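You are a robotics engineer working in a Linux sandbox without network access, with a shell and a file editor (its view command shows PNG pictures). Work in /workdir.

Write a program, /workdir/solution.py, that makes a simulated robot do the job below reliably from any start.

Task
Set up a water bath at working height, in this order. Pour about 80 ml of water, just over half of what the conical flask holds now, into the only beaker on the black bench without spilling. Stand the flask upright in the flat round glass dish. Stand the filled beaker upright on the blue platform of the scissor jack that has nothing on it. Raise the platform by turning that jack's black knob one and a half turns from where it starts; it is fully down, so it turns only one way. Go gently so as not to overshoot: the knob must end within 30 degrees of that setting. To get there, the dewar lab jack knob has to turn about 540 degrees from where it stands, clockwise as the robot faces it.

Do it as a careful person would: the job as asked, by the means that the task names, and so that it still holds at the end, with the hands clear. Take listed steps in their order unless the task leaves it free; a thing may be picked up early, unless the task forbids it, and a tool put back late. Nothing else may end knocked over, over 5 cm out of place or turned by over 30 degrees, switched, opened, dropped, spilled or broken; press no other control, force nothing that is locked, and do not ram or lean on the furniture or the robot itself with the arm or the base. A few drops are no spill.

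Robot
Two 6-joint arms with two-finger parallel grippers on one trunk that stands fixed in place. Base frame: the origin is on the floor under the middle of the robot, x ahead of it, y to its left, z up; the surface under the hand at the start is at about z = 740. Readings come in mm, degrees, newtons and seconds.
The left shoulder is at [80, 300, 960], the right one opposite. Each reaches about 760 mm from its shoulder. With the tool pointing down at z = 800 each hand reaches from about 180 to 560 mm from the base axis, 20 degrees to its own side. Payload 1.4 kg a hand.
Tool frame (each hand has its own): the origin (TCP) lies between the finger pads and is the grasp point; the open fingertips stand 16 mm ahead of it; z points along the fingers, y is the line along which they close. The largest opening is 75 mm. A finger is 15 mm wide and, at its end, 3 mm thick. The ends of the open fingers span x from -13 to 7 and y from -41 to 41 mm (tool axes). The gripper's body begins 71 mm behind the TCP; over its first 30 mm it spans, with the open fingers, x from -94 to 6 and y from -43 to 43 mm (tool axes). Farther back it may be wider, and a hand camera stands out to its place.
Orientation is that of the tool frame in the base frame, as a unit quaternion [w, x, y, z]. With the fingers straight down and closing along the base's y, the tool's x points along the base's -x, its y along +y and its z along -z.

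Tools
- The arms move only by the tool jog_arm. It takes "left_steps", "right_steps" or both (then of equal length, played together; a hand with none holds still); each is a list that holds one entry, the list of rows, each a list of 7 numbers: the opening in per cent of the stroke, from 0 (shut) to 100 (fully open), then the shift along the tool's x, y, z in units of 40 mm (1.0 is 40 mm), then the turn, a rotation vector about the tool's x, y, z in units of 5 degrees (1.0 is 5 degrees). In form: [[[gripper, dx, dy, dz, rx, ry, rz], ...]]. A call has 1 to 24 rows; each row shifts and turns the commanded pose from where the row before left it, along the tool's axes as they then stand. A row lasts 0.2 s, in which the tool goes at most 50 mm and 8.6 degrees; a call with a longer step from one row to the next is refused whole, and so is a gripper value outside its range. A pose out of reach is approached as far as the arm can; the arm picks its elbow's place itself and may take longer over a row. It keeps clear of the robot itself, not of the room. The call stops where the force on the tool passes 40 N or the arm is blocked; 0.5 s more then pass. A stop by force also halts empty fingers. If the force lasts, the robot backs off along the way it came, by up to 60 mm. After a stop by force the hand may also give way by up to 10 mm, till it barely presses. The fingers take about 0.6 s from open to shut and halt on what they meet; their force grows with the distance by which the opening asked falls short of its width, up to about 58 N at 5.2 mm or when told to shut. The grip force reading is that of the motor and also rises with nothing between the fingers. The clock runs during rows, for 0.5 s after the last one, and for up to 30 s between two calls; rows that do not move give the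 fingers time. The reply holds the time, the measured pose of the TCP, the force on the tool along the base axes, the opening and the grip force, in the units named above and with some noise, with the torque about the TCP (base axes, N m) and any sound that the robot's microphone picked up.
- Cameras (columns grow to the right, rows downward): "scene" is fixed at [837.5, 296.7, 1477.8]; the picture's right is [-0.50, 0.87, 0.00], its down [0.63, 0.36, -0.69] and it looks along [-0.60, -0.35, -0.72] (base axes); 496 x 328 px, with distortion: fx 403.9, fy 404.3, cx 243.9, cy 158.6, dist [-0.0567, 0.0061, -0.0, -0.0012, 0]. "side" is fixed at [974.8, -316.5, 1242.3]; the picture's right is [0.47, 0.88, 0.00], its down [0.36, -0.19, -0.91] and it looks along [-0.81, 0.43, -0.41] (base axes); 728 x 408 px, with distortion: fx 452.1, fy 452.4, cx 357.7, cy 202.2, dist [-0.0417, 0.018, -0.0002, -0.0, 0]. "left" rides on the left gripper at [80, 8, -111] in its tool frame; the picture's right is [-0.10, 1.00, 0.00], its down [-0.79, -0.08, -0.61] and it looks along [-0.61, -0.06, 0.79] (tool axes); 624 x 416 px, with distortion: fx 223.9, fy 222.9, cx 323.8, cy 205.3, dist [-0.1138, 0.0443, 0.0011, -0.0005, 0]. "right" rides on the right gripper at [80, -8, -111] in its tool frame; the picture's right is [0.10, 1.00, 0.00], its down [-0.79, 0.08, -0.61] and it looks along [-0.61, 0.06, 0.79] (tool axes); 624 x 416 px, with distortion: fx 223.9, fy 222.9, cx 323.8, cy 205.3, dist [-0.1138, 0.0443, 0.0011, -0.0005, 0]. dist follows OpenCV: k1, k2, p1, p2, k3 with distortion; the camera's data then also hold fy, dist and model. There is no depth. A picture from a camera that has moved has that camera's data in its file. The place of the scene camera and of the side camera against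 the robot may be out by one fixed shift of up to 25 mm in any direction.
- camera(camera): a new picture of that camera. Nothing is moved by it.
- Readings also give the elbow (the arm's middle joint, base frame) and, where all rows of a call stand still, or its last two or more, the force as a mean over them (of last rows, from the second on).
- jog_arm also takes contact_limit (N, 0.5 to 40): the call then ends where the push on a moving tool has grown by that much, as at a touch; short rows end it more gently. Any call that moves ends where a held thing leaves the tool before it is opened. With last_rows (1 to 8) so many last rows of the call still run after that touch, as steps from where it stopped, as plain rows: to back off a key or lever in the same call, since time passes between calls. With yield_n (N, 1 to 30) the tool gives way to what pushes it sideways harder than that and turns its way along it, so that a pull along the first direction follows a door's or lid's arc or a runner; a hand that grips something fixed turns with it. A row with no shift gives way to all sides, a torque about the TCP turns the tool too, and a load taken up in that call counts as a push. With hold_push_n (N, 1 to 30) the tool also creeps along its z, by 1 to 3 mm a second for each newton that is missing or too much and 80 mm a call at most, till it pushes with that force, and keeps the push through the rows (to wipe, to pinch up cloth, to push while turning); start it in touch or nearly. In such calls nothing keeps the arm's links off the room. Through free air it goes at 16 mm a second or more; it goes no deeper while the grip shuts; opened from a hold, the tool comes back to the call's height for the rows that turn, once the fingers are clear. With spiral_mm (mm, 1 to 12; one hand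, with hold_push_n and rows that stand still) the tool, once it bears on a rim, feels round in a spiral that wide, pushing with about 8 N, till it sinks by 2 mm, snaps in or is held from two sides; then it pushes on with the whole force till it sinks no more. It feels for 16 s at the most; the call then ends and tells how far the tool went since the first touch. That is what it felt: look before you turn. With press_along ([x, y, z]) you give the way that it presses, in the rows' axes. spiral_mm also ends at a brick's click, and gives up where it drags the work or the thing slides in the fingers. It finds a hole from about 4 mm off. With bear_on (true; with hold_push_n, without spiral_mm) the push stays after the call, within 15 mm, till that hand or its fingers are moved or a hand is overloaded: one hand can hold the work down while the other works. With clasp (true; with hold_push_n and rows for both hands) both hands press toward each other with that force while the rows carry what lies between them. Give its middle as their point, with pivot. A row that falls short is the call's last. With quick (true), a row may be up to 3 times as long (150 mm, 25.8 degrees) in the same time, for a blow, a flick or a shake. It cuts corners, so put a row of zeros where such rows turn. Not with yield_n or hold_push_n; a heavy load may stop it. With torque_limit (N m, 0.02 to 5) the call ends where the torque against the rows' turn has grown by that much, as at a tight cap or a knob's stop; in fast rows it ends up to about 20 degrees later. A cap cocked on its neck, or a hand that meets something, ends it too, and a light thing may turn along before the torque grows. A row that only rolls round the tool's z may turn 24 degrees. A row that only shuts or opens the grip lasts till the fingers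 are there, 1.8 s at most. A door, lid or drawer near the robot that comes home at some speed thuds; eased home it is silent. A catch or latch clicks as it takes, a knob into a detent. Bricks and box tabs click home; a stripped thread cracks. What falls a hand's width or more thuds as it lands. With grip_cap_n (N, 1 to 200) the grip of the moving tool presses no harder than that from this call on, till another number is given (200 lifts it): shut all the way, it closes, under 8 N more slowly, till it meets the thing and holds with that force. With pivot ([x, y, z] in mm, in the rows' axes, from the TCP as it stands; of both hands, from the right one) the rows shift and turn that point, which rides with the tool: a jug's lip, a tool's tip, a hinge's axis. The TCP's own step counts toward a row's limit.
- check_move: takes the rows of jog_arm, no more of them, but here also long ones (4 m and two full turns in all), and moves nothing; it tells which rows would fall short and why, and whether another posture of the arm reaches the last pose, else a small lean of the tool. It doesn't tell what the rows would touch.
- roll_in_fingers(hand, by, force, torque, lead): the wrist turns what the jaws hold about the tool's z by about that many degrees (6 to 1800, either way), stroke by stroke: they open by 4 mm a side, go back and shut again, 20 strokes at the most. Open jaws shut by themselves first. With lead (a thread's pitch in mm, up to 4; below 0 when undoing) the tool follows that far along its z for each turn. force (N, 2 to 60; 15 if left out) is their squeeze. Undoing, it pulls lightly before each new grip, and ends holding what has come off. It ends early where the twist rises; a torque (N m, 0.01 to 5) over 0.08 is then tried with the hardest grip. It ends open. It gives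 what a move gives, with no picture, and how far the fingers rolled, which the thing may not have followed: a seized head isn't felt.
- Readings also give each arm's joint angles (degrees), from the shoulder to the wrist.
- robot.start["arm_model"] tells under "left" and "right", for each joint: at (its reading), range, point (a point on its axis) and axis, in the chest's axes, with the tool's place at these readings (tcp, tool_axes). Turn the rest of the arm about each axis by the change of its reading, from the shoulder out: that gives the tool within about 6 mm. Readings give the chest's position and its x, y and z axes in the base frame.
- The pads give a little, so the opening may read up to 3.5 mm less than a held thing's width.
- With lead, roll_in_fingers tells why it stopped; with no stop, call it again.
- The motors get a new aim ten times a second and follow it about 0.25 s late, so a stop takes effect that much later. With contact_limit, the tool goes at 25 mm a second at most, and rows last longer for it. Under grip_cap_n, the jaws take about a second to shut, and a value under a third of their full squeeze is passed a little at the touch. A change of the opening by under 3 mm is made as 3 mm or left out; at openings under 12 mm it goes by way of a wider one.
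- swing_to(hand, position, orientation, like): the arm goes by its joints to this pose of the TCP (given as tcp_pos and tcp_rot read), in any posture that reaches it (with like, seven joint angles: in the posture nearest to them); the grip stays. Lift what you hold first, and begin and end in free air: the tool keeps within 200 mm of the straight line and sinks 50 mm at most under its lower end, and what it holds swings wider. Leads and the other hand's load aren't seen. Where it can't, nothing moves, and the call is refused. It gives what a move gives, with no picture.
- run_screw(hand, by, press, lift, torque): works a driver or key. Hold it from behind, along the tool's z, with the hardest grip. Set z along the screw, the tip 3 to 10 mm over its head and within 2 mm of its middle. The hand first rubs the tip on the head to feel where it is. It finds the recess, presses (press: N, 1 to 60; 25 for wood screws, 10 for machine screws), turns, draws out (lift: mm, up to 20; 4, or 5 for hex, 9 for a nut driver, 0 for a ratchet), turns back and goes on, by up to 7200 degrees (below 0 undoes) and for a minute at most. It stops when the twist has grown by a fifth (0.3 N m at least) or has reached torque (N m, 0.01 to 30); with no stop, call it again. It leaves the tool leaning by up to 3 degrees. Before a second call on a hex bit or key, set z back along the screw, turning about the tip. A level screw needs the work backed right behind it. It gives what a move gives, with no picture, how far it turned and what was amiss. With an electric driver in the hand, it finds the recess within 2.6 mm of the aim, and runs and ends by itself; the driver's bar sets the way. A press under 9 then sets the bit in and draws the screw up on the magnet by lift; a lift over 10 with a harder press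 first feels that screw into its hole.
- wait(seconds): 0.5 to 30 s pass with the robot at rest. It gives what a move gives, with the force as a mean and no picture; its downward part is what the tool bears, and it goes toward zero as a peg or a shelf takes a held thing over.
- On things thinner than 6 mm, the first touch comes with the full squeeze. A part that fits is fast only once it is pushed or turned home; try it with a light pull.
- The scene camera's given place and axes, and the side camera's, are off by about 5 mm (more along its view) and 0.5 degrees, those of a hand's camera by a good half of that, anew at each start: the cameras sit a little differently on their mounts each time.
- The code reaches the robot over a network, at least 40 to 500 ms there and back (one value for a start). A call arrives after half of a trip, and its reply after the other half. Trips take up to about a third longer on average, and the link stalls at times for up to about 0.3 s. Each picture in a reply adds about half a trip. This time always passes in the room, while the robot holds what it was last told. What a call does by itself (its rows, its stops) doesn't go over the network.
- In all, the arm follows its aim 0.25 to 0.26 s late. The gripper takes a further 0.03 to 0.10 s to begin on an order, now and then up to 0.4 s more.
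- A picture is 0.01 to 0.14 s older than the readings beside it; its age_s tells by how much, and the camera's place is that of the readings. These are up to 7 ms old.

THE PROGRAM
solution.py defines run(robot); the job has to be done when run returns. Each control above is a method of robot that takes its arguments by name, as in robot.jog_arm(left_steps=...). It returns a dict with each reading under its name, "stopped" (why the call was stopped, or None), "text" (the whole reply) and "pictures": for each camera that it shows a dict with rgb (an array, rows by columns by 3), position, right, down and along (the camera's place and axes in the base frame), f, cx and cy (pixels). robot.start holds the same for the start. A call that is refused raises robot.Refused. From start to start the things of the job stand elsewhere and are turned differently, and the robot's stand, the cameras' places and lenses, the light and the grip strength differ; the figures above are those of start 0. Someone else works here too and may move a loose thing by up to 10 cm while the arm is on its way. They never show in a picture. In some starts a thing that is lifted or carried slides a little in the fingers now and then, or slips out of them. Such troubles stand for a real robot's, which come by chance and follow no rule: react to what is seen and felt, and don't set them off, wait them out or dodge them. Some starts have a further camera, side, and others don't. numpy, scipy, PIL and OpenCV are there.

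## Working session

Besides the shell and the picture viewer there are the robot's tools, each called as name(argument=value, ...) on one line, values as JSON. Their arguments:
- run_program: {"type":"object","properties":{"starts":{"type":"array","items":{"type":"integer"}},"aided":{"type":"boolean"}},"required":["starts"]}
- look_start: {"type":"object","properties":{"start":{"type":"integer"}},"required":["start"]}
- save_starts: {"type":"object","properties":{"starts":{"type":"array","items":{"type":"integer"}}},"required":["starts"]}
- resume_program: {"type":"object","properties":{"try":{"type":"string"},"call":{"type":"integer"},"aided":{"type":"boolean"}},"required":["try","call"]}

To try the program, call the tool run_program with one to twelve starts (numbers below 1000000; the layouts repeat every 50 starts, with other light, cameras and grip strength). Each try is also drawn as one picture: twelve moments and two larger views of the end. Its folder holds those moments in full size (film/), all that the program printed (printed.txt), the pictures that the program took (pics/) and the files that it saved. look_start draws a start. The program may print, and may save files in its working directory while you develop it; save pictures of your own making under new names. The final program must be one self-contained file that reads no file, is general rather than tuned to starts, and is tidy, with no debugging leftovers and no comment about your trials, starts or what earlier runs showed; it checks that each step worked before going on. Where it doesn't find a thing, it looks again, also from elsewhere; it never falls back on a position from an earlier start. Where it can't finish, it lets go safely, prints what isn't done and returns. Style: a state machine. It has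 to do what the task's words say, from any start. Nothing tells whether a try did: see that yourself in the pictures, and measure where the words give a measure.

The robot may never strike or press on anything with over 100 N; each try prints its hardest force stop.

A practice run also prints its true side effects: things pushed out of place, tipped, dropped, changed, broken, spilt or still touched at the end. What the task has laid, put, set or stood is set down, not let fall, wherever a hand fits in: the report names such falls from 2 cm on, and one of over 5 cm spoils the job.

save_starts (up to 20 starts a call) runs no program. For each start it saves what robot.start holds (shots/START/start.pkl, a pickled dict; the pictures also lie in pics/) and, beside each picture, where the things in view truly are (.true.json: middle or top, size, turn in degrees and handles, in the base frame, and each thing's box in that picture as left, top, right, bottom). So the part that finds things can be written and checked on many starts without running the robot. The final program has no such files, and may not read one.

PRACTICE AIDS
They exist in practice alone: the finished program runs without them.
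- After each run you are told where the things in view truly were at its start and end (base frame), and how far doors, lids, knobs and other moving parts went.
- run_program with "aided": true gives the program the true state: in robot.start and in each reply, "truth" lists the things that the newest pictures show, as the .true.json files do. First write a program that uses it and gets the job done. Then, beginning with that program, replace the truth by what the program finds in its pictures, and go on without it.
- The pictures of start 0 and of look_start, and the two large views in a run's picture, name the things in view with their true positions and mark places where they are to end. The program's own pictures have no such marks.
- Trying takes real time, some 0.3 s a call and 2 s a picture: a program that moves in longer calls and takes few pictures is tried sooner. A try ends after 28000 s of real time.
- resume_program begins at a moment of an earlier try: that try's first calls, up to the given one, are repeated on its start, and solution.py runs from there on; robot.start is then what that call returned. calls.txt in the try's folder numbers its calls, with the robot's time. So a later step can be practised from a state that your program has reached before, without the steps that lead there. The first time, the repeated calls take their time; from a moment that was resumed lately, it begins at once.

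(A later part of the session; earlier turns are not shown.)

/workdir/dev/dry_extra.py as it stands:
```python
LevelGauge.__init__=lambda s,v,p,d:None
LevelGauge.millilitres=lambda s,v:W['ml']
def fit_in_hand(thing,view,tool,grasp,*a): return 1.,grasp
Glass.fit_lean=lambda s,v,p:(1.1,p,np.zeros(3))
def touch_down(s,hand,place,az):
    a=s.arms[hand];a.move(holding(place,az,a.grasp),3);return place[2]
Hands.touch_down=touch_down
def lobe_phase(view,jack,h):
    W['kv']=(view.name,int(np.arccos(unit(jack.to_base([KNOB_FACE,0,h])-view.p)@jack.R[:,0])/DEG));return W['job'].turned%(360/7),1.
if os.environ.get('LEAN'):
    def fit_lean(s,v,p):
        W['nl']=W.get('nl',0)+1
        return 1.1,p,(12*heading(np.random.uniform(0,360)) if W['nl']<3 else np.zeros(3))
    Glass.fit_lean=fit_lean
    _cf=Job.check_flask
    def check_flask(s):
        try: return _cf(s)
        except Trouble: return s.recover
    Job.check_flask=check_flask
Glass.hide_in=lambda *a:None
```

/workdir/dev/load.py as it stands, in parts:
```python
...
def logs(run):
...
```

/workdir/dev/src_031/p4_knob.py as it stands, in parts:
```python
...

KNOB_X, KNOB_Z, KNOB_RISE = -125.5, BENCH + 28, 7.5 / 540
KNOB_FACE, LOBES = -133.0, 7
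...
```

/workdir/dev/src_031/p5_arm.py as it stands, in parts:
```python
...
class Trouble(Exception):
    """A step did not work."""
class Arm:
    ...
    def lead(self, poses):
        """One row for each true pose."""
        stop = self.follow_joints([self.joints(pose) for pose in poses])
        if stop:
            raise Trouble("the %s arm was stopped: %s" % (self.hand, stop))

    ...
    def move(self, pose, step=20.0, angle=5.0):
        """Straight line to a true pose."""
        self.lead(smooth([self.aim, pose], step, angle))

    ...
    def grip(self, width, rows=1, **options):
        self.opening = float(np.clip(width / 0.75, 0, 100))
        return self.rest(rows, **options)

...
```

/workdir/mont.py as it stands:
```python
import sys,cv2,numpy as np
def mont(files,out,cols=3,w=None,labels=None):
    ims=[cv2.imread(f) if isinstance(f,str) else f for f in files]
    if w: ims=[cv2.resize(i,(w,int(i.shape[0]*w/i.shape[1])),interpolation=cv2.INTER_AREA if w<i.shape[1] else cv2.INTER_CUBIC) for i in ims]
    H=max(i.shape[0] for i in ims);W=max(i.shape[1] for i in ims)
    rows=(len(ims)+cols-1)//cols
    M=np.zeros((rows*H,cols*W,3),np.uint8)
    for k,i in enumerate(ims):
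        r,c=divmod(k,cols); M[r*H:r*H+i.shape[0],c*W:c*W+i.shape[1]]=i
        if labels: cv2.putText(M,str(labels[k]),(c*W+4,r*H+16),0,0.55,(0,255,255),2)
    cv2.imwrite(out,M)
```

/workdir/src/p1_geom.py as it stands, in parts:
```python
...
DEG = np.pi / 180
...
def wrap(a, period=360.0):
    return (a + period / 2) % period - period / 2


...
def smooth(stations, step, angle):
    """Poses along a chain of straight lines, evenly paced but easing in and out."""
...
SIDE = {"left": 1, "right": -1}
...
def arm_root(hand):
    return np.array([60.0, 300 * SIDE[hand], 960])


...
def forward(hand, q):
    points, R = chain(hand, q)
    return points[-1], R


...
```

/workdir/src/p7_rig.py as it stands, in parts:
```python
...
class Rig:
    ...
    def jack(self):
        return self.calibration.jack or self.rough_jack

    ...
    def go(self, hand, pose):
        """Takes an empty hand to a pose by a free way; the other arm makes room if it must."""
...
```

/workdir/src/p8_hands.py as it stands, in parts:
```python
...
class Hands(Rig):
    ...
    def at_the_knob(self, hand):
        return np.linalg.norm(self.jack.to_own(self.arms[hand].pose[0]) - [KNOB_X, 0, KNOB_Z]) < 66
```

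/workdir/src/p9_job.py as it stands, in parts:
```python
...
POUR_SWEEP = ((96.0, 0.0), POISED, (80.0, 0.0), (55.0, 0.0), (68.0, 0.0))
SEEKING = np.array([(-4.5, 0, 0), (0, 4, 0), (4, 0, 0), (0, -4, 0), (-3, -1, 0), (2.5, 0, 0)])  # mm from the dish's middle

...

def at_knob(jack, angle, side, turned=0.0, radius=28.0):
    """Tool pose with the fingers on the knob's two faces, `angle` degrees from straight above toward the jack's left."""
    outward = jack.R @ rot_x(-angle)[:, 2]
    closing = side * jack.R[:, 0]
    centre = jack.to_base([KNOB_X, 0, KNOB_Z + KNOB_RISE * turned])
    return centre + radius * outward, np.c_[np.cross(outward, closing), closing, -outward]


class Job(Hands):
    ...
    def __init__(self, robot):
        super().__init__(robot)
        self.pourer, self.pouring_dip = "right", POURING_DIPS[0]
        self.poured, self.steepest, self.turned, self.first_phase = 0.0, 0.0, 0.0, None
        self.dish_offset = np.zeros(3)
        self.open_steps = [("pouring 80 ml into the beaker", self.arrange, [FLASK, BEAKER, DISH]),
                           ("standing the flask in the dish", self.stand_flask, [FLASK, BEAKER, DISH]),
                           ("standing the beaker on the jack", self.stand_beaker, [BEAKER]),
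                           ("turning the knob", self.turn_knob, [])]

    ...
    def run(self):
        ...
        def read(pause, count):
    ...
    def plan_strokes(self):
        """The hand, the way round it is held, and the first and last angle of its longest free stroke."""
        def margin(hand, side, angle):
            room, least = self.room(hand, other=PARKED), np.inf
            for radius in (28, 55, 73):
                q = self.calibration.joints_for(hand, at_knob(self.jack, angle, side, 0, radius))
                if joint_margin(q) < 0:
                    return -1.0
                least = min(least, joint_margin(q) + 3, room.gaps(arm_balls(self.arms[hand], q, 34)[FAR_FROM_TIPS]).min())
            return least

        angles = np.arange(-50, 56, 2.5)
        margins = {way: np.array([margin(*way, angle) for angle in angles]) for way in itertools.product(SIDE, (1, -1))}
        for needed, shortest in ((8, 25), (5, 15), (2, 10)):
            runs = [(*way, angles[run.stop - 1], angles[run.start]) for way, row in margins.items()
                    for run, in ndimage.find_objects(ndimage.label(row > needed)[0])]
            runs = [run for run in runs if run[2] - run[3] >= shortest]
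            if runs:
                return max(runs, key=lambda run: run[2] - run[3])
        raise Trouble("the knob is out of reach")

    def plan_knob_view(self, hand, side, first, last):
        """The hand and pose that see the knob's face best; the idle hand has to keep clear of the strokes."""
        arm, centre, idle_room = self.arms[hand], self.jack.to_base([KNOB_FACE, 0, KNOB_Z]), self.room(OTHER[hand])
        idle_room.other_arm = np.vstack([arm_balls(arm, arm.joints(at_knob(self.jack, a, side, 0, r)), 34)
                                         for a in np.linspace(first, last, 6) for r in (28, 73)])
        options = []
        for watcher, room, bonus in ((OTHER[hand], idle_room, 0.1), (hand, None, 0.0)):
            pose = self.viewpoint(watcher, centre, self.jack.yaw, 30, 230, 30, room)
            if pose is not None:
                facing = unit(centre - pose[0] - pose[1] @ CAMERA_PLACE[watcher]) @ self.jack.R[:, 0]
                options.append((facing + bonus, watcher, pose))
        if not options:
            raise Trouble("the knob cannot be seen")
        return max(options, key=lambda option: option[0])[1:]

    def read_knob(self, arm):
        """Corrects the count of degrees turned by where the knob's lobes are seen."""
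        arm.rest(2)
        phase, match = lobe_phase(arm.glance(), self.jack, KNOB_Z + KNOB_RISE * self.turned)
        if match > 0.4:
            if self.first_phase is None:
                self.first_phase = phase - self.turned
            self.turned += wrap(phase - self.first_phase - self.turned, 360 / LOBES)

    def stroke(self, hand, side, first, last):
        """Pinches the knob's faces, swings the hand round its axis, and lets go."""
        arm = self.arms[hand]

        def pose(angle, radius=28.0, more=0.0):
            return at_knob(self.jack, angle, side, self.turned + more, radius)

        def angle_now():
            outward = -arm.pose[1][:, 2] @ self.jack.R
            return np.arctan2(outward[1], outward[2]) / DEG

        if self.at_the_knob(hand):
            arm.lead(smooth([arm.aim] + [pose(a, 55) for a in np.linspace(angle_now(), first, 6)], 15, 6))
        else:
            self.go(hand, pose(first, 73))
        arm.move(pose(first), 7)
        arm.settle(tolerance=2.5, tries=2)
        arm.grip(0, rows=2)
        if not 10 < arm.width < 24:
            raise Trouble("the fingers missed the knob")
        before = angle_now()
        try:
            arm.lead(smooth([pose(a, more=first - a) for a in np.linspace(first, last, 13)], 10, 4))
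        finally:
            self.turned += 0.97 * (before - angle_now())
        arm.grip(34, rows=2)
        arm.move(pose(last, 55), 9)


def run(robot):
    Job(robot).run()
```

```bash
cd /workdir; cat src/p6_plan.py src/p7_rig.py
```

```text
# ---------------------------------------------------------------- what the arms must keep clear of

SHOULDER_PLATE = ((-100, -450, 795), (168, 450, 853))
BENCH_EDGE = -238.0
FAR_FROM_TIPS = np.r_[3:5, 8:28]  # among the balls that cover an arm


def look_pose(hand, point, az, elevation, distance, above=22.0, roll=0.0):
    """Tool pose whose camera looks toward `az` and down at a point that lies `above` degrees up the picture."""
    sight = rot_z(az) @ rot_y(90 + elevation)
    R = sight @ rot_z(90 + roll) @ rot_x(-above) @ CAMERA_AXES[hand].T
    return point - distance * sight[:, 2] - R @ CAMERA_PLACE[hand], R


def arm_balls(arm, q, opening=75.0):
    """Balls (x, y, z, radius) that cover the arm at these joint readings; the first ten are the fingers."""
    points, R = arm.calibration.true_chain(arm.hand, q)
    g = opening / 2
    tool = np.array([(x, s * (g + y), z, r) for s in (1, -1) for x, y, z, r in (
        (-3, 2, 8, 9), (-10, 7, -20, 15), (-15, 13, -55, 20), (-50, 13, -60, 17), (-82, 13, -64, 12))]
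        + [(x, y, -84, 24) for x in (-22, -66) for y in (-24, 24)]
        + [(-44, 0, z, 35) for z in (-115, -145, -175)]
        + [(88, 0, -121, 24), (50, 0, -125, 11), (20, 0, -125, 11)], float)
    upward = unit(points[3] - points[2])
    outward = np.cross(upward, rot_z(-SIDE[arm.hand] * q[0])[:, 1])
    links = [(*(points[3] + 55 * outward), 42), (*points[2], 45), (*points[1], 50)]
    links += [(*(points[1] + (points[2] - points[1]) * t), 38) for t in (0.25, 0.5, 0.75)]
    links += [(*(points[0] + (points[1] - points[0]) * t), 40) for t in (0.4, 0.7)]
    return np.vstack([balls_at(tool, (points[-1], R)), links])


def box_gap(points, low, high):
    d = np.maximum(np.asarray(low) - points, points - np.asarray(high))
    return np.linalg.norm(np.maximum(d, 0), axis=1) + np.minimum(d.max(1), 0)


def post_gap(points, place, radius, top):
    d = np.c_[np.linalg.norm(points[:, :2] - place[:2], axis=1) - radius, points[:, 2] - top]
    return np.linalg.norm(np.maximum(d, 0), axis=1) + np.minimum(d.max(1), 0)


class Room:
    """Free space: above the bench, off the robot, the jack, the glassware and the clutter round the work area."""

    def __init__(self, jack, posts=(), other_arm=None, ceiling_of_unknown=None):
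        self.jack, self.posts, self.other_arm, self.unknown = jack, list(posts), other_arm, ceiling_of_unknown

    def hides(self, eye, point):
        """Whether the robot's body, or a tall thing that stands elsewhere, is in the way of a look at a point."""
        share = np.linspace(0, 1, 15)
        line = eye + (point - eye) * share[:, None]
        tall = [post for post in self.posts if apart(post[0], point) > 75 and post[2] > point[2] + 50]
        return (np.min([box_gap(line, *SHOULDER_PLATE)] + [post_gap(line, *post) for post in tall], axis=0) < 42 * share).any()

    def gaps(self, balls, bench=True):
        p, own = balls[:, :3], self.jack.to_own(balls[:, :3])
        gaps = [p[:, 2] - BENCH * bench,
                box_gap(p, *SHOULDER_PLATE),
                post_gap(p, np.array([-40.0, 0]), 40, 2000),
                box_gap(own, (*-PLATE_HALF, 0), (*PLATE_HALF, PLATE_TOP)),
                box_gap(own, (-128, -28, 0), (0, 28, PLATE_TOP)),
                box_gap(own, (120, 120, 0), (900, 900, 905)), box_gap(own, (25, 325, 0), (900, 900, 840)),
                box_gap(own, (115, -900, 0), (900, -280, 935)), box_gap(own, (0, -900, 0), (900, -325, 785)),
                box_gap(own, (-120, -900, 0), (900, -570, 960))]
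        gaps += [post_gap(p, *post) for post in self.posts]
        if self.unknown is not None:
            gaps.append(box_gap(own, (-250, -900, 0), (900, 900, self.unknown)))
        gaps = np.min(gaps, axis=0) - balls[:, 3]
        return gaps if self.other_arm is None else np.minimum(gaps, self.arm_gaps(balls))

    def arm_gaps(self, balls):
        apart = np.linalg.norm(balls[:, None, :3] - self.other_arm[None, :, :3], axis=2) - self.other_arm[:, 3]
        return apart.min(1) - balls[:, 3] - 15

    def clearance(self, arm, q, opening=75.0, load=None):
        """Least gap, in mm, between the room and the arm with the balls that it carries (tool axes)."""
        balls = arm_balls(arm, q, opening)
        carried = balls[:0] if load is None else balls_at(load, arm.calibration.true_pose(arm.hand, q))
        outer = np.vstack([balls[:22], carried])
        return min(self.gaps(np.vstack([balls, carried])).min(),
                   (post_gap(outer[:, :3], arm_root(arm.hand), 62, 1010) - outer[:, 3]).min())


def joint_line(hand, a, b, step=30.0, angle=7.0):
    """Joint angles from a (left out) to b, in steps that move the tool by about `step` mm and `angle` degrees."""
    poses = [forward(hand, a + (b - a) * t) for t in np.linspace(0, 1, 5)]
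    need = max(max(np.linalg.norm(v[0] - u[0]) / step, np.linalg.norm(turn_of(u[1].T @ v[1])) / angle)
               for u, v in zip(poses, poses[1:]))
    n = max(1, int(np.ceil(4 * need)))
    return [a + (b - a) * k / n for k in range(1, n + 1)]


def find_route(arm, goal, room, wanted=15.0):
    """A path of joint angles for the empty hand: direct, or by way of raised postures. None if all are blocked."""
    hand, start = arm.hand, arm.target

    def raised(q, up, back=0.0):
        p, R = forward(hand, q)
        for share in (1.0, 0.7, 0.4):
            for lean in (0, 10, 20, 35):
                higher = inverse(hand, (p + share * (up * UP - back * R[:, 2]),
                                        turn(-lean * rot_z(-SIDE[hand] * q[0])[:, 1]) @ R))
                if joint_margin(higher) > 0:
                    return higher
        return q

    at_start, at_goal = (room.clearance(arm, q, arm.width) - 2 for q in (start, goal))
    tucked = np.array([(start[0] + goal[0]) / 2, 0, 80, 60, 90, (start[5] + goal[5]) / 2])
    ways = [[]] + [via for way in ((45, 30), (60, 0), (110, 60), (130, 0), (220, 0)) for via in (
        [raised(start, *way)], [raised(goal, *way)], [raised(start, *way), raised(goal, *way)])]
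    ways += [[raised(start, *way), *middle, raised(goal, *way)] for way in ((110, 60), (130, 0))
             for middle in ([tucked], [np.r_[start[0], tucked[1:]], np.r_[goal[0], tucked[1:]]])]
    best = (None, -6.0)
    for via in ways:
        stations = [start, *via, goal]
        path = [q for a, b in zip(stations, stations[1:]) for q in joint_line(hand, a, b)]
        gone = np.cumsum([np.linalg.norm(forward(hand, a)[0] - forward(hand, b)[0]) for a, b in zip([start] + path, path)])
        needed = np.minimum(wanted, np.minimum(at_start + gone / 8, max(at_goal, 0) + (gone[-1] - gone) / 8))
        spare = min(room.clearance(arm, q, arm.width) - gap for q, gap in zip(path, needed))
        if spare > best[1]:
            best = (path, spare)
        if spare >= 0:
            break
    return best[0]


# ---------------------------------------------------------------- both arms in the room

PARKED = np.array([-8.0, 0, 85, 60, 90, 0])
SURVEY_VIEWS = (((-70, 230, -30, 58, 330), (-150, 320, 0, 62, 290), (-70, 230, 25, 55, 330)),
                ((20, 220, 0, 55, 280), (-170, 120, 0, 60, 280), (-120, 420, 0, 62, 280)))
OTHER = {"left": "right", "right": "left"}
JACK_VIEWS = ((0, 52, 320), (-45, 58, 290), (35, 50, 335), (-20, 65, 300), (15, 45, 360))


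class Rig:
    """The two arms, what is known of the bench, and the moves and looks that the steps are made of."""

    def __init__(self, robot):
        self.robot = robot
        self.calibration = Calibration()
        self.arms = {hand: Arm(robot, hand, self.calibration) for hand in SIDE}
        self.places, self.leans = {}, {}
        self.rough_jack, self.ceiling = None, 925.0

    @property
    def jack(self):
        return self.calibration.jack or self.rough_jack

    def axes_of(self, thing):
        return turn(self.leans.get(thing, np.zeros(3)))

    def room(self, hand, without=(), other=None):
        """What this hand must keep clear of; `other` stands in for the other arm's joint angles."""
        neighbour = self.arms[OTHER[hand]]
        posts = [(place, radius, place[2] + top) for thing, place in self.places.items() if thing not in without
                 for radius, top in thing.posts]
        if other is None or neighbour.thing is not None:
            other = neighbour.q
        balls = arm_balls(neighbour, other, neighbour.width)
        if neighbour.thing is not None:
            balls = np.vstack([balls, balls_at(neighbour.thing.balls(), neighbour.load_pose)])
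        return Room(self.jack, posts, balls, self.ceiling)

    def go(self, hand, pose):
        """Takes an empty hand to a pose by a free way; the other arm makes room if it must."""
        arm = self.arms[hand]
        q = arm.joints(pose)
        if self.room(hand).arm_gaps(arm_balls(arm, q)).min() < 15:
            self.park(OTHER[hand])
        path = find_route(arm, q, self.room(hand))
        if path is None and self.park(OTHER[hand]):
            path = find_route(arm, q, self.room(hand))
        if path is None:
            raise Trouble("the %s arm has no free way" % hand)
        arm.sag = np.zeros(6)
        if arm.follow_joints(path):
            raise Trouble("the %s arm was stopped on its way" % hand)

    def park(self, hand):
        """Draws an empty arm back out of the way. Returns whether it moved."""
        arm = self.arms[hand]
        if arm.thing is not None or abs(arm.target - PARKED).max() < 1:
            return False
        path = find_route(arm, PARKED, self.room(hand))
        if path is None:
            return False
        arm.sag = np.zeros(6)
        arm.follow_joints(path)
        arm.regain_step()
        return True

    def viewpoint(self, hand, point, az, elevation, distance, above=22.0, room=None):
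        """The free pose nearest to the wanted one from which the hand's camera sees a point, or None."""
        room = room or self.room(hand, other=PARKED)
        options = sorted(itertools.product((0, -10, 10, -20, 20, -35, 35, -50, 50), (0, -6, 6, -13, 13, 20),
                                           (0, -20, 20, -40, 40), (0, 40)),
                         key=lambda o: abs(o[0]) + 2 * abs(o[1]) + abs(o[2]) / 4 + o[3] / 2)
        for more_az, more_elevation, roll, more_distance in options:
            pose = look_pose(hand, point, az + more_az, elevation + more_elevation, distance + more_distance, above, roll)
            q = self.calibration.joints_for(hand, pose)
            eye = pose[0] + pose[1] @ CAMERA_PLACE[hand]
            if joint_margin(q) > 5 and room.clearance(self.arms[hand], q) > 15 and not room.hides(eye, point):
                return pose
        return None

    def look_at(self, hand, point, swing, elevation, distance, spread=0.3):
        """A picture of a point, taken `swing` degrees off the line from the shoulder, inward if positive."""
        az = azimuth(point - arm_root(hand)) + swing * SIDE[hand]
        pose = self.viewpoint(hand, point, az, elevation, distance)
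        if pose is None:
            return None
        self.go(hand, pose)
        return self.arms[hand].look(spread)

    def find_jack(self):
        """Finds the jack and calibrates both arms against it."""
        for arm in self.arms.values():
            arm.grip(75)
            arm.move(moved(arm.aim, max(0.0, 960 - arm.aim[0][2]) * UP))
        first = [View(name, picture) for name, picture in self.robot.start["pictures"].items()]
        for view in first:
            if view.name in SIDE:
                view.hide_hand(75)
        self.rough_jack = find_platform(first, (540, 0), 300)[0]
        self.calibration.jack = None
        if not any(self.sight_jack(hand) for hand in ("right", "left")):
            raise Trouble("the empty scissor jack was not found")
        for hand in ("right", "left"):
            self.calibrate(hand)

    def sight_jack(self, hand):
        """Looks for the platform with one hand, and tells by its sides' lengths which way the jack faces."""
        for spot in (self.rough_jack.origin, (540, 0), (540, -200), (540, 200)):
            view = self.look_at(hand, at_height(spot, PLATE_TOP), 0, 52, 320)
            jack, share = find_platform([view], spot, 260) if view else (None, 0)
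            if share > 0.6:
                break
        else:
            return False
        self.rough_jack = jack
        views = [view] + [self.look_at(hand, at_height(jack.origin, PLATE_TOP), *way) for way in JACK_VIEWS[1:3]]
        trials = []
        for yaw in (jack.yaw - 90, jack.yaw, jack.yaw + 90):
            if abs(yaw) < 70:
                trial = Calibration(Jack(*jack.origin[:2], yaw))
                for view in filter(None, views):
                    trial.add(copy.deepcopy(view), 1.3 if len(trial.views) < 2 else 0.5)
                trials.append(trial)
        best = max(trials, key=Calibration.merit)
        if len(best.views) >= 2:
            vars(self.calibration).update(vars(best))
        return self.calibration.jack is not None

    def calibrate(self, hand):
        for way in JACK_VIEWS:
            count = sum(view.name == hand for view in self.calibration.views)
            if count >= 3:
                return
            self.look_at(hand, at_height(self.jack.origin, PLATE_TOP), *way, spread=1.3 if count < 2 else 0.5)
        if sum(view.name == hand for view in self.calibration.views) < 2:
            raise Trouble("the %s camera could not be aligned with the jack" % hand)

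    def free_places(self, thing, centre, half, cell, unsure=(), ruled_out=()):
        """Places on the bench round `centre` where the thing could be standing."""
        places = plan_grid(centre, half, cell, BENCH).reshape(-1, 3)
        room = Room(self.jack, [(place, other.radius, BENCH + 50) for other, place in self.places.items()
                                if other not in (thing, *unsure) and place[2] < BENCH + 20]
                    + [(place, 0, BENCH + 50) for place in ruled_out])
        gap = room.gaps(np.c_[places + 6 * UP, np.zeros(len(places))], bench=False)
        own = self.jack.to_own(places)
        return places[(gap > thing.radius - 12) & (own[:, 0] > BENCH_EDGE) & (own[:, 0] < 190) & (abs(own[:, 1]) < 520)]

    def search(self, thing, views, places):
        """The best of these places for a thing, and its match. Taller glassware is masked, as its rings mislead."""
        poses = {other: (place, self.axes_of(other)) for other, place in self.places.items()}
        poses.update({arm.thing: arm.load_pose for arm in self.arms.values() if arm.thing is not None})
        views = [copy.copy(view) for view in views if view is not None]
        for view, other in itertools.product(views, poses):
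            if other.height > thing.height:
                other.hide_in(view, poses[other])
        return thing.search(views, places.reshape(-1, 3), self.axes_of(thing))

    def spot(self, thing, view):
        """Where one picture shows the thing near its last known place, or None."""
        known = self.places[thing]
        places = self.free_places(thing, known, 125, 3.0) if known[2] == BENCH else plan_grid(known, 60, 3.0, known[2])
        place, match = self.search(thing, [view], places)
        return place if match > thing.threshold else None

    def survey(self, things, ruled_out=()):
        """Searches the work area for these things from more and more viewpoints, in the end on the platform too."""
        missing, views = list(things), {hand: [] for hand in SIDE}
        self.ceiling = 890.0
        for ways in SURVEY_VIEWS:
            for hand in SIDE:
                for ahead, aside, *way in ways:
                    views[hand].append(self.look_at(hand, self.jack.to_base([ahead, aside * SIDE[hand], BENCH]), *way))
                self.park(hand)
            for thing in list(missing):
                areas = [(hand, self.free_places(thing, self.jack.to_base([-30, 250 * side, 0]), 300, 4.0, missing, ruled_out))
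                         for hand, side in SIDE.items()]
                if ways is SURVEY_VIEWS[-1]:
                    areas += [(hand, self.jack.to_base(plan_grid((0, 0), 100, 4.0, PLATE_TOP))) for hand in SIDE]
                self.leans.pop(thing, None)
                place, match = max((self.search(thing, views[hand], places) for hand, places in areas), key=lambda found: found[1])
                if match > thing.threshold:
                    self.places[thing] = place
                    missing.remove(thing)
            if not missing:
                self.ceiling = None
                return
        raise Trouble("not found: the " + ", the ".join(thing.name for thing in missing))

    def locate(self, thing, hand):
        """Looks at a thing from close by until two looks in a row agree on where it stands."""
        last, ruled_out = self.places.get(thing), []
        for attempt in range(3):
            if attempt or thing not in self.places:
                self.survey([thing], ruled_out)
            for swing in (0, -30, 25):
                view = self.look_at(hand, self.places[thing] + 0.3 * thing.height * UP, swing, 52, 260)
                place = view and self.spot(thing, view)
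                if place is not None:
                    self.places[thing] = place
                    if last is not None and np.linalg.norm(place - last) < 7:
                        return place
                    last = place
            ruled_out.append(self.places[thing])
        raise Trouble("the %s could not be located" % thing.name)

    def margin(self, hand, poses, room, opening=75.0, load=None, enough=-90.0):
        """The least of joint margin (degrees) and clearance (mm) over these poses; stops early below `enough`."""
        least = np.inf
        for pose in poses:
            q = self.calibration.joints_for(hand, pose)
            least = min(least, joint_margin(q))
            if least > enough:
                least = min(least, room.clearance(self.arms[hand], q, opening, load))
            if least <= enough:
                break
        return least

    def best(self, hand, options, poses_of, room, opening=75.0, load=None, plenty=25.0):
        """The first of the options with plenty of margin, else the one with the most: (option, margin)."""
        best = (None, -20.0)
        for option in options:
            margin = self.margin(hand, poses_of(option), room, opening, load, best[1])
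            if margin > best[1]:
                best = (option, margin)
            if margin >= plenty:
                break
        return best

    def carry(self, hand, goal):
        """Takes the held thing to a tool pose in free air: up as far as needed, round the shoulder, and down."""
        arm, root = self.arms[hand], arm_root(hand)
        start = arm.aim

        def route(height, inward):
            ends = [(at_height(p, max(p[2], height)), R) for p, R in (start, goal)]
            bearings, radii = zip(*((azimuth(p - root), np.hypot(*(p - root)[:2])) for p, _ in ends))
            turning = [rot_z(-bearing) @ R for bearing, (_, R) in zip(bearings, ends)]
            swing, twist = wrap(bearings[1] - bearings[0]), turn_of(turning[1] @ turning[0].T)
            across = [(at_height(root + (np.interp(t, (0, 1), radii) - inward * np.sin(np.pi * t)) * heading(bearings[0] + swing * t),
                                 np.interp(t, (0, 1), (ends[0][0][2], ends[1][0][2]))),
                       rot_z(bearings[0] + swing * t) @ turn(twist * t) @ turning[0]) for t in np.linspace(0, 1, 13)]
            return [start, *across, goal]

        def poses_of(option):
            stations = route(*option)
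            return [pose for a, b in zip(stations, stations[1:]) for pose in between(a, b, 25, 8)]

        lowest = max(start[0][2], goal[0][2])
        options = [(lowest + up, inward) for up in (0, 30, 60, 100, 140) for inward in (0, 50, -50, 100, -100)]
        for enough in (6.0, 0.0):
            room = self.room(hand)
            wanted = min(15.0, self.margin(hand, (start, goal), room, arm.width, arm.load_balls) - 1)
            option, margin = self.best(hand, options, poses_of, room, arm.width, arm.load_balls, wanted)
            if margin >= min(wanted, enough) and margin > -12:
                return arm.lead(smooth(route(*option), 14, 3))
            self.park(OTHER[hand])
        raise Trouble("there is no free way for the %s" % arm.thing.name)
```

```bash
cd /workdir; cat dev/devlib.py; cat dev/load.py; cat build.sh; cat dev/log.py; grep -i -A3 knob runs/032_start127/*.txt | grep -v trace | cut -c1-300 | head -20
```

```text
import pickle,time
LOG=[];LAST=[{}];QLOG=[];LAST=[{}];TAG=['']
np.set_printoptions(precision=2,suppress=True,linewidth=170)
_look=Arm.glance
def look(self,*a,**k):
    v=_look(self,*a,**k);c=copy.copy(v);c.layers={};c.free=np.packbits(c.free);c.rgb=cv2.imencode('.png',c.rgb)[1];LOG.append(dict(tag=TAG[0],v=c,truth=LAST[0].get('truth'),t=LAST[0]['time_s'],pose=self.pose,width=self.width,grasp=self.grasp if self.thing else None,thing=self.thing and self.thing.name));return v
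Arm.glance=look
_look2=Arm.look
def look2(self,*a,**k):
    v=_look2(self,*a,**k);l=LOG[-1];l['v'].p,l['v'].R,l['v'].slack=v.p,v.R,v.slack;l['pose']=self.pose;j=self.calibration.jack;l['jack']=j and (*j.origin[:2],j.yaw);return v
Arm.look=look2
_send=Arm._send
def send(self,commands,**k):
    r=_send(self,commands,**k)
    QLOG.append(dict(tag=TAG[0],hand=self.hand,cmd=inverse(self.hand,self.command),q=self.q,target=self.target,dir=self.direction,sag=self.sag,n=len(commands),force=self.force,t=self.reply['time_s'],width=self.width,truth=self.reply.get('truth'),pose=self.pose,stopped=r,grasp=self.grasp if self.thing else None,mass=self.mass,aim=self.aim,gf=self.reply.get(self.hand+'_gripper_force')));return r
Arm._send=send
def dump(rig):
    out=[]
    for l in LOG:
        out.append({**l,'v':l['v'].__dict__})
    j=rig.jack
    pickle.dump(dict(views=out,q=QLOG,jack=(*j.origin[:2],j.yaw),errors=rig.calibration.errors),open('log.pkl','wb'))
NAMES=(('flask','conical flask'),('beaker','lab beaker'),('dish','petri dish'))
def truth(r,name): return next((t for t in r.get('truth',[]) if t['name']==name),None)
def true_jack(robot):
    J=truth(robot.start,'dewar lab jack top');return Jack(J['top'][0],J['top'][1],J['yaw']+90)
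def true_places(rig,r):
    tj=true_jack(rig.robot);o={}
    for k,n in NAMES:
        t=truth(r,n)
        if t: o[k]=at_height(rig.jack.to_base(tj.to_own(np.array(t['centre'])+(2*heading(t['yaw']) if k=='beaker' else 0))),BENCH)
    return o
def tell(rig,tag,h='right'):
    a=rig.arms[h];r=a.reply;o=[]
    for t in r.get('truth',[]):
        if t['name'] in('conical flask','lab beaker','petri dish'): o.append((t['name'][:7],t['centre'],t['tilt']))
        if t['name']=='dewar lab jack knob': o.append(('knob',t['now']))
    print(tag,'t',r['time_s'],'err',a.pose[0]-a.aim[0],'dq',a.q-a.target,'w',a.width,'F',a.force,o)
class Spy:
    def __init__(s,r): s.r=r;s.start=r.start;s.Refused=r.Refused
    def __getattr__(s,n):
        f=getattr(s.r,n)
        def g(**k):
            r=f(**k);LAST[0]={**LAST[0],**r};return r
        return g
import sys,pickle,json,glob,os,time
sys.path.insert(0,'/workdir')
from mont import mont
for f in sorted(glob.glob('/workdir/src/p*.py')): exec(compile(open(f).read(),f,'exec'))
np.set_printoptions(precision=2,suppress=True,linewidth=170)
def start_truth(s):
    T={}
    for f in glob.glob(f'/workdir/shots/{s%50}/pics/*.true.json'):
        for t in json.load(open(f))['things']: T.setdefault(t['name'],t)
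    return T
def bgr(v,g=.7): return (255*(v.rgb[:,:,::-1]/255.)**g).astype(np.uint8)
def logs(run):
    if isinstance(run,int): run=os.path.basename(glob.glob(f'/workdir/runs/{run:03d}_*')[0])
    D=pickle.load(open(f'/workdir/runs/{run}/log.pkl','rb'))
    L=D if isinstance(D,list) else D['views']
    for l in L:
        v=View.__new__(View);v.__dict__.update(l['v']);l['v']=v
        if v.rgb.ndim<3: v.rgb=cv2.imdecode(v.rgb,1);v.free=np.unpackbits(v.free).reshape(v.rgb.shape[:2])>0
    if isinstance(D,list): return L
    D['jack']=Jack(*D['jack']);D['start']=int(run.split('start')[1]);return D
def tru(s,jack):
    T=start_truth(s);J=T['dewar lab jack top'];tj=Jack(J['top'][0],J['top'][1],J['yaw']+90)
    return {k:at_height(jack.to_base(tj.to_own(np.array(T[n]['centre'])+(2*heading(T[n]['yaw']) if k=='beaker' else 0))),BENCH) for k,n in (('flask','conical flask'),('beaker','lab beaker'),('dish','petri dish'))}
def rect(v,o,ex,ey,xr,yr,sc,g=.7):
    X,Y=np.meshgrid(np.arange(*xr,1/sc),np.arange(yr[1],yr[0],-1/sc));uv=v.project(o+X[...,None]*ex+Y[...,None]*ey).astype(np.float32)
    im=cv2.remap(bgr(v,g),uv[...,0],uv[...,1],cv2.INTER_CUBIC)
    for x in range(int(np.ceil(xr[0]/10))*10,int(xr[1]),10): cv2.line(im,(int((x-xr[0])*sc),0),(int((x-xr[0])*sc),12),(0,255,0));cv2.putText(im,str(x),(int((x-xr[0])*sc)-8,24),0,.35,(0,255,0))
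    for y in range(int(np.ceil(yr[0]/10))*10,int(yr[1]),10): cv2.line(im,(0,int((yr[1]-y)*sc)),(12,int((yr[1]-y)*sc)),(0,255,0));cv2.putText(im,str(y),(14,int((yr[1]-y)*sc)+4),0,.35,(0,255,0))
    return im
GL={'flask':FLASK,'beaker':BEAKER,'dish':DISH}
def tru_at(D,l):
    T=start_truth(D['start']);J=T['dewar lab jack top'];tj=Jack(J['top'][0],J['top'][1],J['yaw']+90);o=tru(D['start'],D['jack'])
    for r in D['q']:
        if r['t']>l['t']: break
        for t in r['truth'] or []:
            for k,n in (('flask','conical flask'),('beaker','lab beaker'),('dish','petri dish')):
                if t['name']==n: o[k]=D['jack'].to_base(tj.to_own(np.array(t['centre'])+(2*heading(t['yaw']) if k=='beaker' else 0)))-UP*{'flask':72.4,'beaker':47.4,'dish':7}[k]
    return o
def draw(v,g,p,axes=np.eye(3),im=None,col=(0,255,0),sc=1):
    im=cv2.resize(bgr(v),None,fx=sc,fy=sc,interpolation=cv2.INTER_CUBIC) if im is None else im
    P,_=g.outline(((v.p-p)@axes)[None])
    for u in v.project(P[0]@axes.T+p): cv2.circle(im,tuple(((u+.5)*sc).astype(int).tolist()),1 if sc>1 else 0,col,-1)
    return im
#!/bin/bash
# build.sh [experiment]   (no arg = final; 'log' = full job with logging)
cd /workdir
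if [ -n "$1" ]; then cat src/p[1-9]*.py dev/devlib.py dev/trace.py dev/$1.py > solution.py; else cat src/p*.py > solution.py; fi
python3 -m py_compile solution.py
def run(robot):
    job=JOB[0]=Job(Spy(robot))
    try: job.run()
    finally: finish(job)
runs/032_start127/printed.txt:Trouble: the fingers missed the knob
--
--
```

```bash
cd /workdir; cat > dev/f.py <<'EOF'
exec(open('/workdir/dev/load.py').read())
for d in sys.argv[1:]:
    D=logs(d)
    for hand in SIDE:
        Q=[r for r in D['q'] if r['hand']==hand];rows={j:[] for j in range(6)}
        for a,b in zip(Q,Q[1:]):
            if b['mass'] or b['grasp'] is not None or b['width']<30 or b['stopped']: continue
            reach=np.hypot(*(forward(hand,b['q'])[0]-arm_root(hand))[:2])
            for j in range(6):
                dq=b['q'][j]-a['q'][j]
                if abs(dq)>0.25 and np.sign(dq)==b['dir'][j]: rows[j].append((b['dir'][j],b['cmd'][j]-b['q'][j],reach,b['n']<=2,b['tag'].endswith('stroke')))
        s=''
        for j in range(3):
            R=np.array(rows[j])
            for nm,m in (('all',R[:,4]==0),('knob',R[:,4]==1),('knobsettle',(R[:,4]==1)&(R[:,3]==1))):
                up,dn=R[m&(R[:,0]>0),1],R[m&(R[:,0]<0),1]
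                if len(up)>1 and len(dn)>1: s+=' j%d %s %+.2f/%+.2f(sd%.2f)'%(j,nm,np.median(up),np.median(dn),np.std(np.r_[up-np.median(up),dn-np.median(dn)]))
            s+='\n'
        print(d,hand,'\n'+s,end='')
EOF
python3 dev/f.py 032_start127 032_start137 032_start115 032_start108
python3 - <<'EOF'
exec(open('/workdir/dev/load.py').read())
D=logs('032_start127')
for r in D['q']:
    if 699<r['t']<706 or 771<r['t']<777: print('%.1f'%r['t'],r['n'],'q',r['q'],'q-t',r['q']-r['target'],'cmd-q',r['cmd']-r['q'],r['dir'])
for r in D['q'][::-1]:
    k=[t for t in r['truth'] or [] if 'knob' in t['name']]
    if k: print(k);break
EOF
```

```text
032_start127 left 
 j0 all +0.12/-0.08(sd0.18)
 j1 all +0.63/-0.59(sd0.39)
 j2 all +0.35/-0.61(sd0.55)
032_start127 right 
 j0 all +0.13/-0.21(sd0.21) j0 knob +0.05/-0.36(sd0.14) j0 knobsettle -0.01/-0.33(sd0.08)
 j1 all +0.66/-0.25(sd0.30) j1 knob +1.19/-0.90(sd0.50) j1 knobsettle +1.19/-0.85(sd0.55)
 j2 all +0.26/-0.59(sd0.38) j2 knob -0.07/-1.23(sd0.95) j2 knobsettle -0.27/-1.19(sd0.97)
032_start137 left 
 j0 all +0.23/-0.18(sd0.10)
 j1 all +0.58/-0.45(sd0.19)
 j2 all +0.34/-0.42(sd0.36)
032_start137 right 
 j0 all +0.19/-0.27(sd0.19)
 j1 all +0.47/-0.22(sd0.34) j1 knob +0.87/-0.60(sd0.21)
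 j2 all +0.18/-0.63(sd0.31) j2 knob -0.13/-1.18(sd0.30)
032_start115 left 
 j0 all +0.27/-0.06(sd0.18)
 j1 all +0.70/-0.55(sd0.33) j1 knob +0.93/-0.76(sd0.39) j1 knobsettle +1.25/-0.82(sd0.29)
 j2 all +0.50/-0.61(sd0.42) j2 knob -0.01/-1.01(sd0.63) j2 knobsettle -0.48/-1.01(sd0.76)
032_start115 right 
 j0 all +0.20/-0.25(sd0.16)
 j1 all +0.50/-0.70(sd0.26)
 j2 all +0.41/-0.30(sd0.35)
032_start108 left 
 j0 all +0.37/+0.02(sd0.20) j0 knob +0.32/-0.06(sd0.08)
 j1 all +0.58/-0.66(sd0.33) j1 knob +0.83/-0.62(sd0.26)
 j2 all +0.36/-0.48(sd0.57) j2 knob +0.10/-0.60(sd0.53)
032_start108 right 
 j0 all +0.34/+0.07(sd0.22)
 j1 all +0.65/-0.70(sd0.34)
 j2 all +0.50/-0.21(sd0.36)
699.5 10 q [34.4 63.6 40.2 63.6 88.4 -8.9] q-t [ 0.15 -0.12  0.27 -0.2   0.26  0.28] cmd-q [ 0.02  1.07 -1.33  0.95  0.17  0.07] [ 1.  1. -1.  1.  1.  1.]
701.6 7 q [34.5 67.3 38.5 61.5 88.4 -8.8] q-t [ 0.11  0.11 -0.6   0.36  0.23  0.25] cmd-q [ 0.05  0.86 -0.45 -0.15  0.2   0.1 ] [ 1.  1. -1. -1.  1.  1.]
702.7 2 q [34.2 68.  39.3 61.  87.7 -9.1] q-t [-0.19  0.81  0.2  -0.14 -0.47 -0.05] cmd-q [-0.19  0.29 -0.19  0.28  0.12 -0.34] [-1.  1.  1. -1. -1. -1.]
703.8 2 q [34.6 66.6 38.8 61.6 88.6 -9.1] q-t [ 0.21 -0.59 -0.3   0.46  0.43 -0.05] cmd-q [-0.08 -0.9  -0.76  0.35  0.23 -0.34] [ 1. -1. -1.  1.  1. -1.]
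705.1 2 q [34.7 66.3 38.8 61.5 88.6 -9. ] q-t [ 0.31 -0.89 -0.3   0.36  0.43  0.05] cmd-q [-0.18 -0.6  -0.76  0.45  0.23 -0.44] [ 1. -1. -1.  1.  1. -1.]
771.1 9 q [34.1 59.5 48.2 57.2 88.  -9.3] q-t [ 0.04  0.72 -1.28  0.32  0.34 -0.05] cmd-q [ 0.04  1.32 -1.84  1.51  0.13  0.05] [ 1.  1. -1.  1.  1.  1.]
773.2 7 q [34.3 63.8 45.7 55.6 87.9 -9.2] q-t [ 0.08  1.24 -2.47  1.19  0.2  -0.11] cmd-q [ 0.    0.81 -0.65  0.09  0.27  0.11] [ 1.  1. -1. -1.  1.  1.]
774.3 2 q [34.1 62.5 48.7 54.1 87.7 -9.1] q-t [-0.12 -0.06  0.53 -0.31 -0.   -0.01] cmd-q [-0.28 -0.96 -0.37  0.37 -0.33  0.01] [-1. -1.  1. -1. -1.  1.]
775.4 2 q [34.3 62.2 47.7 54.9 87.7 -8.9] q-t [ 0.08 -0.36 -0.47  0.49 -0.    0.19] cmd-q [-0.01 -0.66 -0.54  0.33 -0.47 -0.19] [ 1. -1. -1.  1. -1.  1.]
776.7 2 q [34.3 62.2 47.3 55.  87.6 -9.1] q-t [ 0.08 -0.36 -0.87  0.59 -0.1  -0.01] cmd-q [-0.01 -0.66 -0.14  0.23 -0.37  0.01] [ 1. -1. -1.  1. -1.  1.]
[{'name': 'dewar lab jack knob', 'centre': [520.0, -23.0, 774.0], 'handles': [[499.0, -2.0, 774.0]], 'moves': 'turns', 'axis': [0.7, -0.71, 0.0], 'pivot': [505.0, -8.0, 774.0], 'now': 485.0, 'shut_open': [0.0, 5040.0]}]
```

```bash
cd /workdir; cat dev/ed.py; cp -r src dev/src_032; python3 - <<'EOF'
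exec(open('/workdir/dev/ed.py').read())
import re
f='/workdir/src/p9_job.py'
s=open(f).read()
def sub(a,b):
    global s
    assert s.count(a)==1,(s.count(a),a)
    s=s.replace(a,b)
sub('''SEEKING = np''','''LONGEST_STROKE = 35.0  # well under the angle from lobe to lobe, so that the lobes tell how far the knob has followed
SEEKING = np''')
sub('''        self.poured, self.steepest, self.turned, self.first_phase = 0.0, 0.0, 0.0, None
        self.dish_offset = np.zeros(3)
''','''        self.poured, self.steepest = 0.0, 0.0
        self.dish_offset = np.zeros(3)
        self.turned, self.unseen_turn, self.first_phase = 0.0, 0.0, None
''')
sub('''first and last angle of its longest free stroke."""''','''first and last angle of a stroke amid the widest free arc."""''')
sub('''                return max(runs, key=lambda run: run[2] - run[3])
''','''                hand, side, first, last = max(runs, key=lambda run: run[2] - run[3])
                spare = max(0.0, first - last - LONGEST_STROKE) / 2
                return hand, side, first - spare, last + spare
''')
sub('''        """Corrects the count of degrees turned by where the knob's lobes are seen."""''','''        """Corrects the count of degrees by where the lobes are seen: the knob has gone some or all of the hand's way."""''')
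sub('''            self.turned += wrap(phase - self.first_phase - self.turned, 360 / LOBES)
''','''            halfway = self.turned - (self.unseen_turn / 2 if abs(self.unseen_turn) < 1.2 * LONGEST_STROKE else 0)
            self.turned, self.unseen_turn = halfway + wrap(phase - self.first_phase - halfway, 360 / LOBES), 0.0
''')
a=s.index('        def pose(angle, radius=28.0, more=0.0):');b=s.index('        arm.grip(34, rows=2)\n        arm.move(pose(last, 55), 9)')
s=s[:a]+'''        def pose(angle, radius, more=0.0):
            return at_knob(self.jack, angle, side, self.turned + more, radius)

        def angle_now():
            outward = -arm.pose[1][:, 2] @ self.jack.R
            return np.arctan2(outward[1], outward[2]) / DEG

        if self.at_the_knob(hand):
            arm.lead(smooth([arm.aim] + [pose(a, 55) for a in np.linspace(angle_now(), first, 6)], 15, 6))
        else:
            self.go(hand, pose(first, 73))
        radius = PINCH_RADIUS
        for _ in range(4):
            arm.move(pose(first, radius), 7)
            short = (pose(first, PINCH_RADIUS)[0] - arm.pose[0]) @ arm.pose[1][:, 2]
            if short < 2:
                break
            radius -= min(short, 4)
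        arm.grip(0, rows=2)
        if not 10 < arm.width < 24:
            raise Trouble("the fingers missed the knob")
        before = angle_now()
        try:
            arm.lead(smooth([pose(a, radius, first - a) for a in np.linspace(first, last, 13)], 10, 4))
        finally:
            swung = 0.97 * (before - angle_now())
            self.turned, self.unseen_turn = self.turned + swung, self.unseen_turn + swung
'''+s[b:]
sub('def at_knob(jack, angle, side, turned=0.0, radius=28.0):','def at_knob(jack, angle, side, turned, radius):')
sub('for radius in (28, 55, 73):','for radius in (PINCH_RADIUS, 55, 73):')
sub('for r in (28, 73)])','for r in (PINCH_RADIUS, 73)])')
sub('LONGEST_STROKE = 35.0','PINCH_RADIUS = 27.0  # from the knob\'s axis to the TCP\nLONGEST_STROKE = 35.0')
open(f,'w').write(s)
f='/workdir/src/p4_knob.py';s=open(f).read();sub('7.5 / 540','6.7 / 540');open(f,'w').write(s)
EOF
grep -n "at_knob" src/*.py dev/dry.py; cat dev/dry.py | head -120
```

```text
def sub(f,a,b):
    s=open(f).read();assert s.count(a)==1,(f,a,s.count(a));open(f,'w').write(s.replace(a,b))
def cut(f,a,b,new):
    s=open(f).read();assert s.count(a)==1,(f,a,s.count(a));i=s.index(a);j=s.index(b,i+1) if b else len(s);open(f,'w').write(s[:i]+new+s[j:])
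src/p9_job.py:26:def at_knob(jack, angle, side, turned, radius):
src/p9_job.py:388:                q = self.calibration.joints_for(hand, at_knob(self.jack, angle, side, 0, radius))
src/p9_job.py:409:        idle_room.other_arm = np.vstack([arm_balls(arm, arm.joints(at_knob(self.jack, a, side, 0, r)), 34)
src/p9_job.py:436:            return at_knob(self.jack, angle, side, self.turned + more, radius)
"""Offline dry run of the state machine: ideal arms, ideal perception."""
exec(open('/workdir/dev/load.py').read())
import traceback
class FakeRobot:
    class Refused(Exception): pass
    def __init__(s):
        s.start={}
        for h in SIDE:
            s.start.update({h+'_tcp_rot':[0,0,1,0],h+'_tcp_pos':[395,300*SIDE[h],886],h+'_joint angles':[0,26.7,0,93,60.3,90,0],h+'_grip_width':75,h+'_contact_force':[0,0,0]})
    def wait(s,seconds): W['t']+=seconds
W={}
class FakeView:
    def __init__(s,arm):
        p,R=arm.pose;s.name=arm.hand;s.p=p+R@CAMERA_PLACE[arm.hand];s.R=R@CAMERA_AXES[arm.hand]
def audit(arm,q):
    job=W['job'];posts=[(p,r-(3 if t is BEAKER else 0),p[2]+top) for t,p in W['at'].items() if t is not arm.thing and t not in W['skip'] for r,top in t.posts]
    o=job.arms[OTHER[arm.hand]]
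    b=arm_balls(arm,q,arm.width)
    room=Room(job.jack,posts);gi=10+room.gaps(b[10:]).argmin();g=room.gaps(b[10:]).min();ga=Room(job.jack,other_arm=arm_balls(o,o.q,o.width)).arm_gaps(b).min()+15
    for k,v in(('body',g),('arms',ga),('joint',joint_margin(q))):
        if v<W['min'].get(k,(99,))[0]: W['min'][k]=(round(v),sys._getframe(3).f_code.co_name+'<'+sys._getframe(4).f_code.co_name+'<'+W['state']+(' b%d %s'%(gi,job.jack.to_own(b[gi,:3]).round()) if k=='body' else ''))
def follow(s,path,**o):
    for q in path:
        if len(path)>1: audit(s,q)
        s.target=q
    s.q=s.target;s.reading=s.command=forward(s.hand,s.q);W['t']+=.2*len(path)+.9
    if s.thing is FLASK:
        t=np.arccos(min(1,s.load_pose[1][2,2]))/DEG;W['ml']=max(W['ml'],W['fill']-np.interp(t,(76,79,82,85,88,91,97),(197,166,134,103,74,47,10)))
Arm.follow_joints=follow
def send(s,c,**o):
    W['t']+=.2*len(c)+.9;s.q=s.target;s.reading=forward(s.hand,s.q);s.width=s.opening*.75
    if s.opening==0:
        near=[t for t,p in W['at'].items() if np.linalg.norm((p-s.pose[0])[:2])<32 and t in GRIP_WIDTH]
        s.width=GRIP_WIDTH[s.thing or near[0]] if s.thing or near else 15
Arm._send=send
def look(s,spread=0): W['t']+=1.9;W['looks']+=1;return FakeView(s)
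Arm.look=Arm.glance=look
def find_jack(s): s.calibration.jack=W['jack']
Rig.find_jack=find_jack
def search(s,views,places,axes=None):
    p=W['at'][s];ok=len(places) and np.linalg.norm(places-p,axis=1).min()<6
    return (p.copy(),1.0) if ok else (p,0.)
Glass.search=search
Glass.refine=lambda s,v,p,a=None:(W['at'][s].copy(),1.)
_let=Job.let_go
def let_go(s,hand,*a):
    t=s.arms[hand].thing;W['at'][t]=a[0];W['n_'+t.name]=W.get('n_'+t.name,0)+1;return _let(s,hand,*a)
Job.let_go=let_go
exec(open('/workdir/dev/dry_extra.py').read())
def layout(s):
    T=start_truth(s);J=T['dewar lab jack top'];j=Jack(J['top'][0],J['top'][1],J['yaw']+90);return j,tru(s,j)
def dry(s,jitter=0,seed=0):
    j,P=layout(s);rng=np.random.default_rng(seed*100+s)
    W.clear();W.update(jack=j,at={GL[k]:p for k,p in P.items()},t=0,looks=0,ml=0,fill=145,min={},skip=(),state='',note=[])
    job=W['job']=Job(FakeRobot())
    if jitter:
        job.calibration.jack=j;job.places=dict(W['at']);t=list(GL.values())[rng.integers(3)]
        c=job.free_places(t,W['at'][t],100,5);d=np.linalg.norm(c-W['at'][t],axis=1)
        room=Room(j,[(p,o.radius,800) for o,p in W['at'].items() if o is not t]);g=room.gaps(np.c_[c+6*UP,0*d],False)
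        c=c[(d>50)&(d<100)&(g>t.radius+jitter)&(j.to_own(c)[:,0]>BENCH_EDGE+t.radius-20)]
        if len(c): W['at'][t]=c[rng.integers(len(c))];W['note'].append((t.name,j.to_own(W['at'][t])[:2].round().tolist()))
        job.places={}
    for h in SIDE: job.calibration.errors[h][:6]=rng.normal(0,1,6)*Calibration.SPREAD[:6]*(seed>0)
    state=job.prepare;t0=time.time();seq=[]
    try:
        while state and len(seq)<35: W['state']=state.__name__;seq.append(W['state']);state=state()
        r='ok' if state is None else 'LOOP'
    except Trouble as e: r='FAIL %s: %s @%s'%(W['state'],e,'/'.join(f.name for f in traceback.extract_tb(e.__traceback__)[2:]))
    return '%d %s t=%.0f cpu=%.0f looks=%d ml=%.0f moves=%s %s %s'%(s,r,W['t'],time.time()-t0,W['looks'],W['ml'],W.get('n_beaker',0),W['min'],W['note']+[W.get('kv')])
if __name__=='__main__':
    from multiprocessing import Pool
    S=eval(sys.argv[1]);jit=int(sys.argv[2]) if len(sys.argv)>2 else 0;seed=int(sys.argv[3]) if len(sys.argv)>3 else 0
    with Pool(2) as p:
        R=p.starmap(dry,[(s,jit,seed) for s in S],1)
    import re
    for r in R:
        if len(S)<6 or ' ok ' not in r or min(map(int,re.findall(r"\((-?\d+), '",r)))<0: print(r)
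    print('ok',sum(' ok ' in r for r in R),'of',len(R),'moved',[r.split()[0] for r in R if 'moves=1' not in r],'knob views',sorted(int(a) for r in R for a in re.findall(r"t', (\d+)\)\]",r)),'cpu max',max(int(re.search('cpu=(\\d+)',r)[1]) for r in R),'t max',max(int(re.search(' t=(\\d+)',r)[1]) for r in R))
```

```bash
cd /workdir; OMP_NUM_THREADS=1 timeout 560 python3 dev/dry.py 'range(50)' 10 5 2>&1 | cut -c1-300; ./build.sh log
```

```text
ok 50 of 50 moved ['0', '3', '5', '7', '8', '13', '15', '19', '20', '23', '26', '27', '28', '31', '32', '33', '35', '38', '41', '42', '43', '46', '49'] knob views [28, 28, 28, 28, 28, 28, 28, 28, 28, 28, 28, 28, 28, 28, 28, 28, 28, 28, 28, 28, 28, 28, 28, 28, 28, 28, 28, 28, 28, 28, 28, 28, 28, 28, 
```

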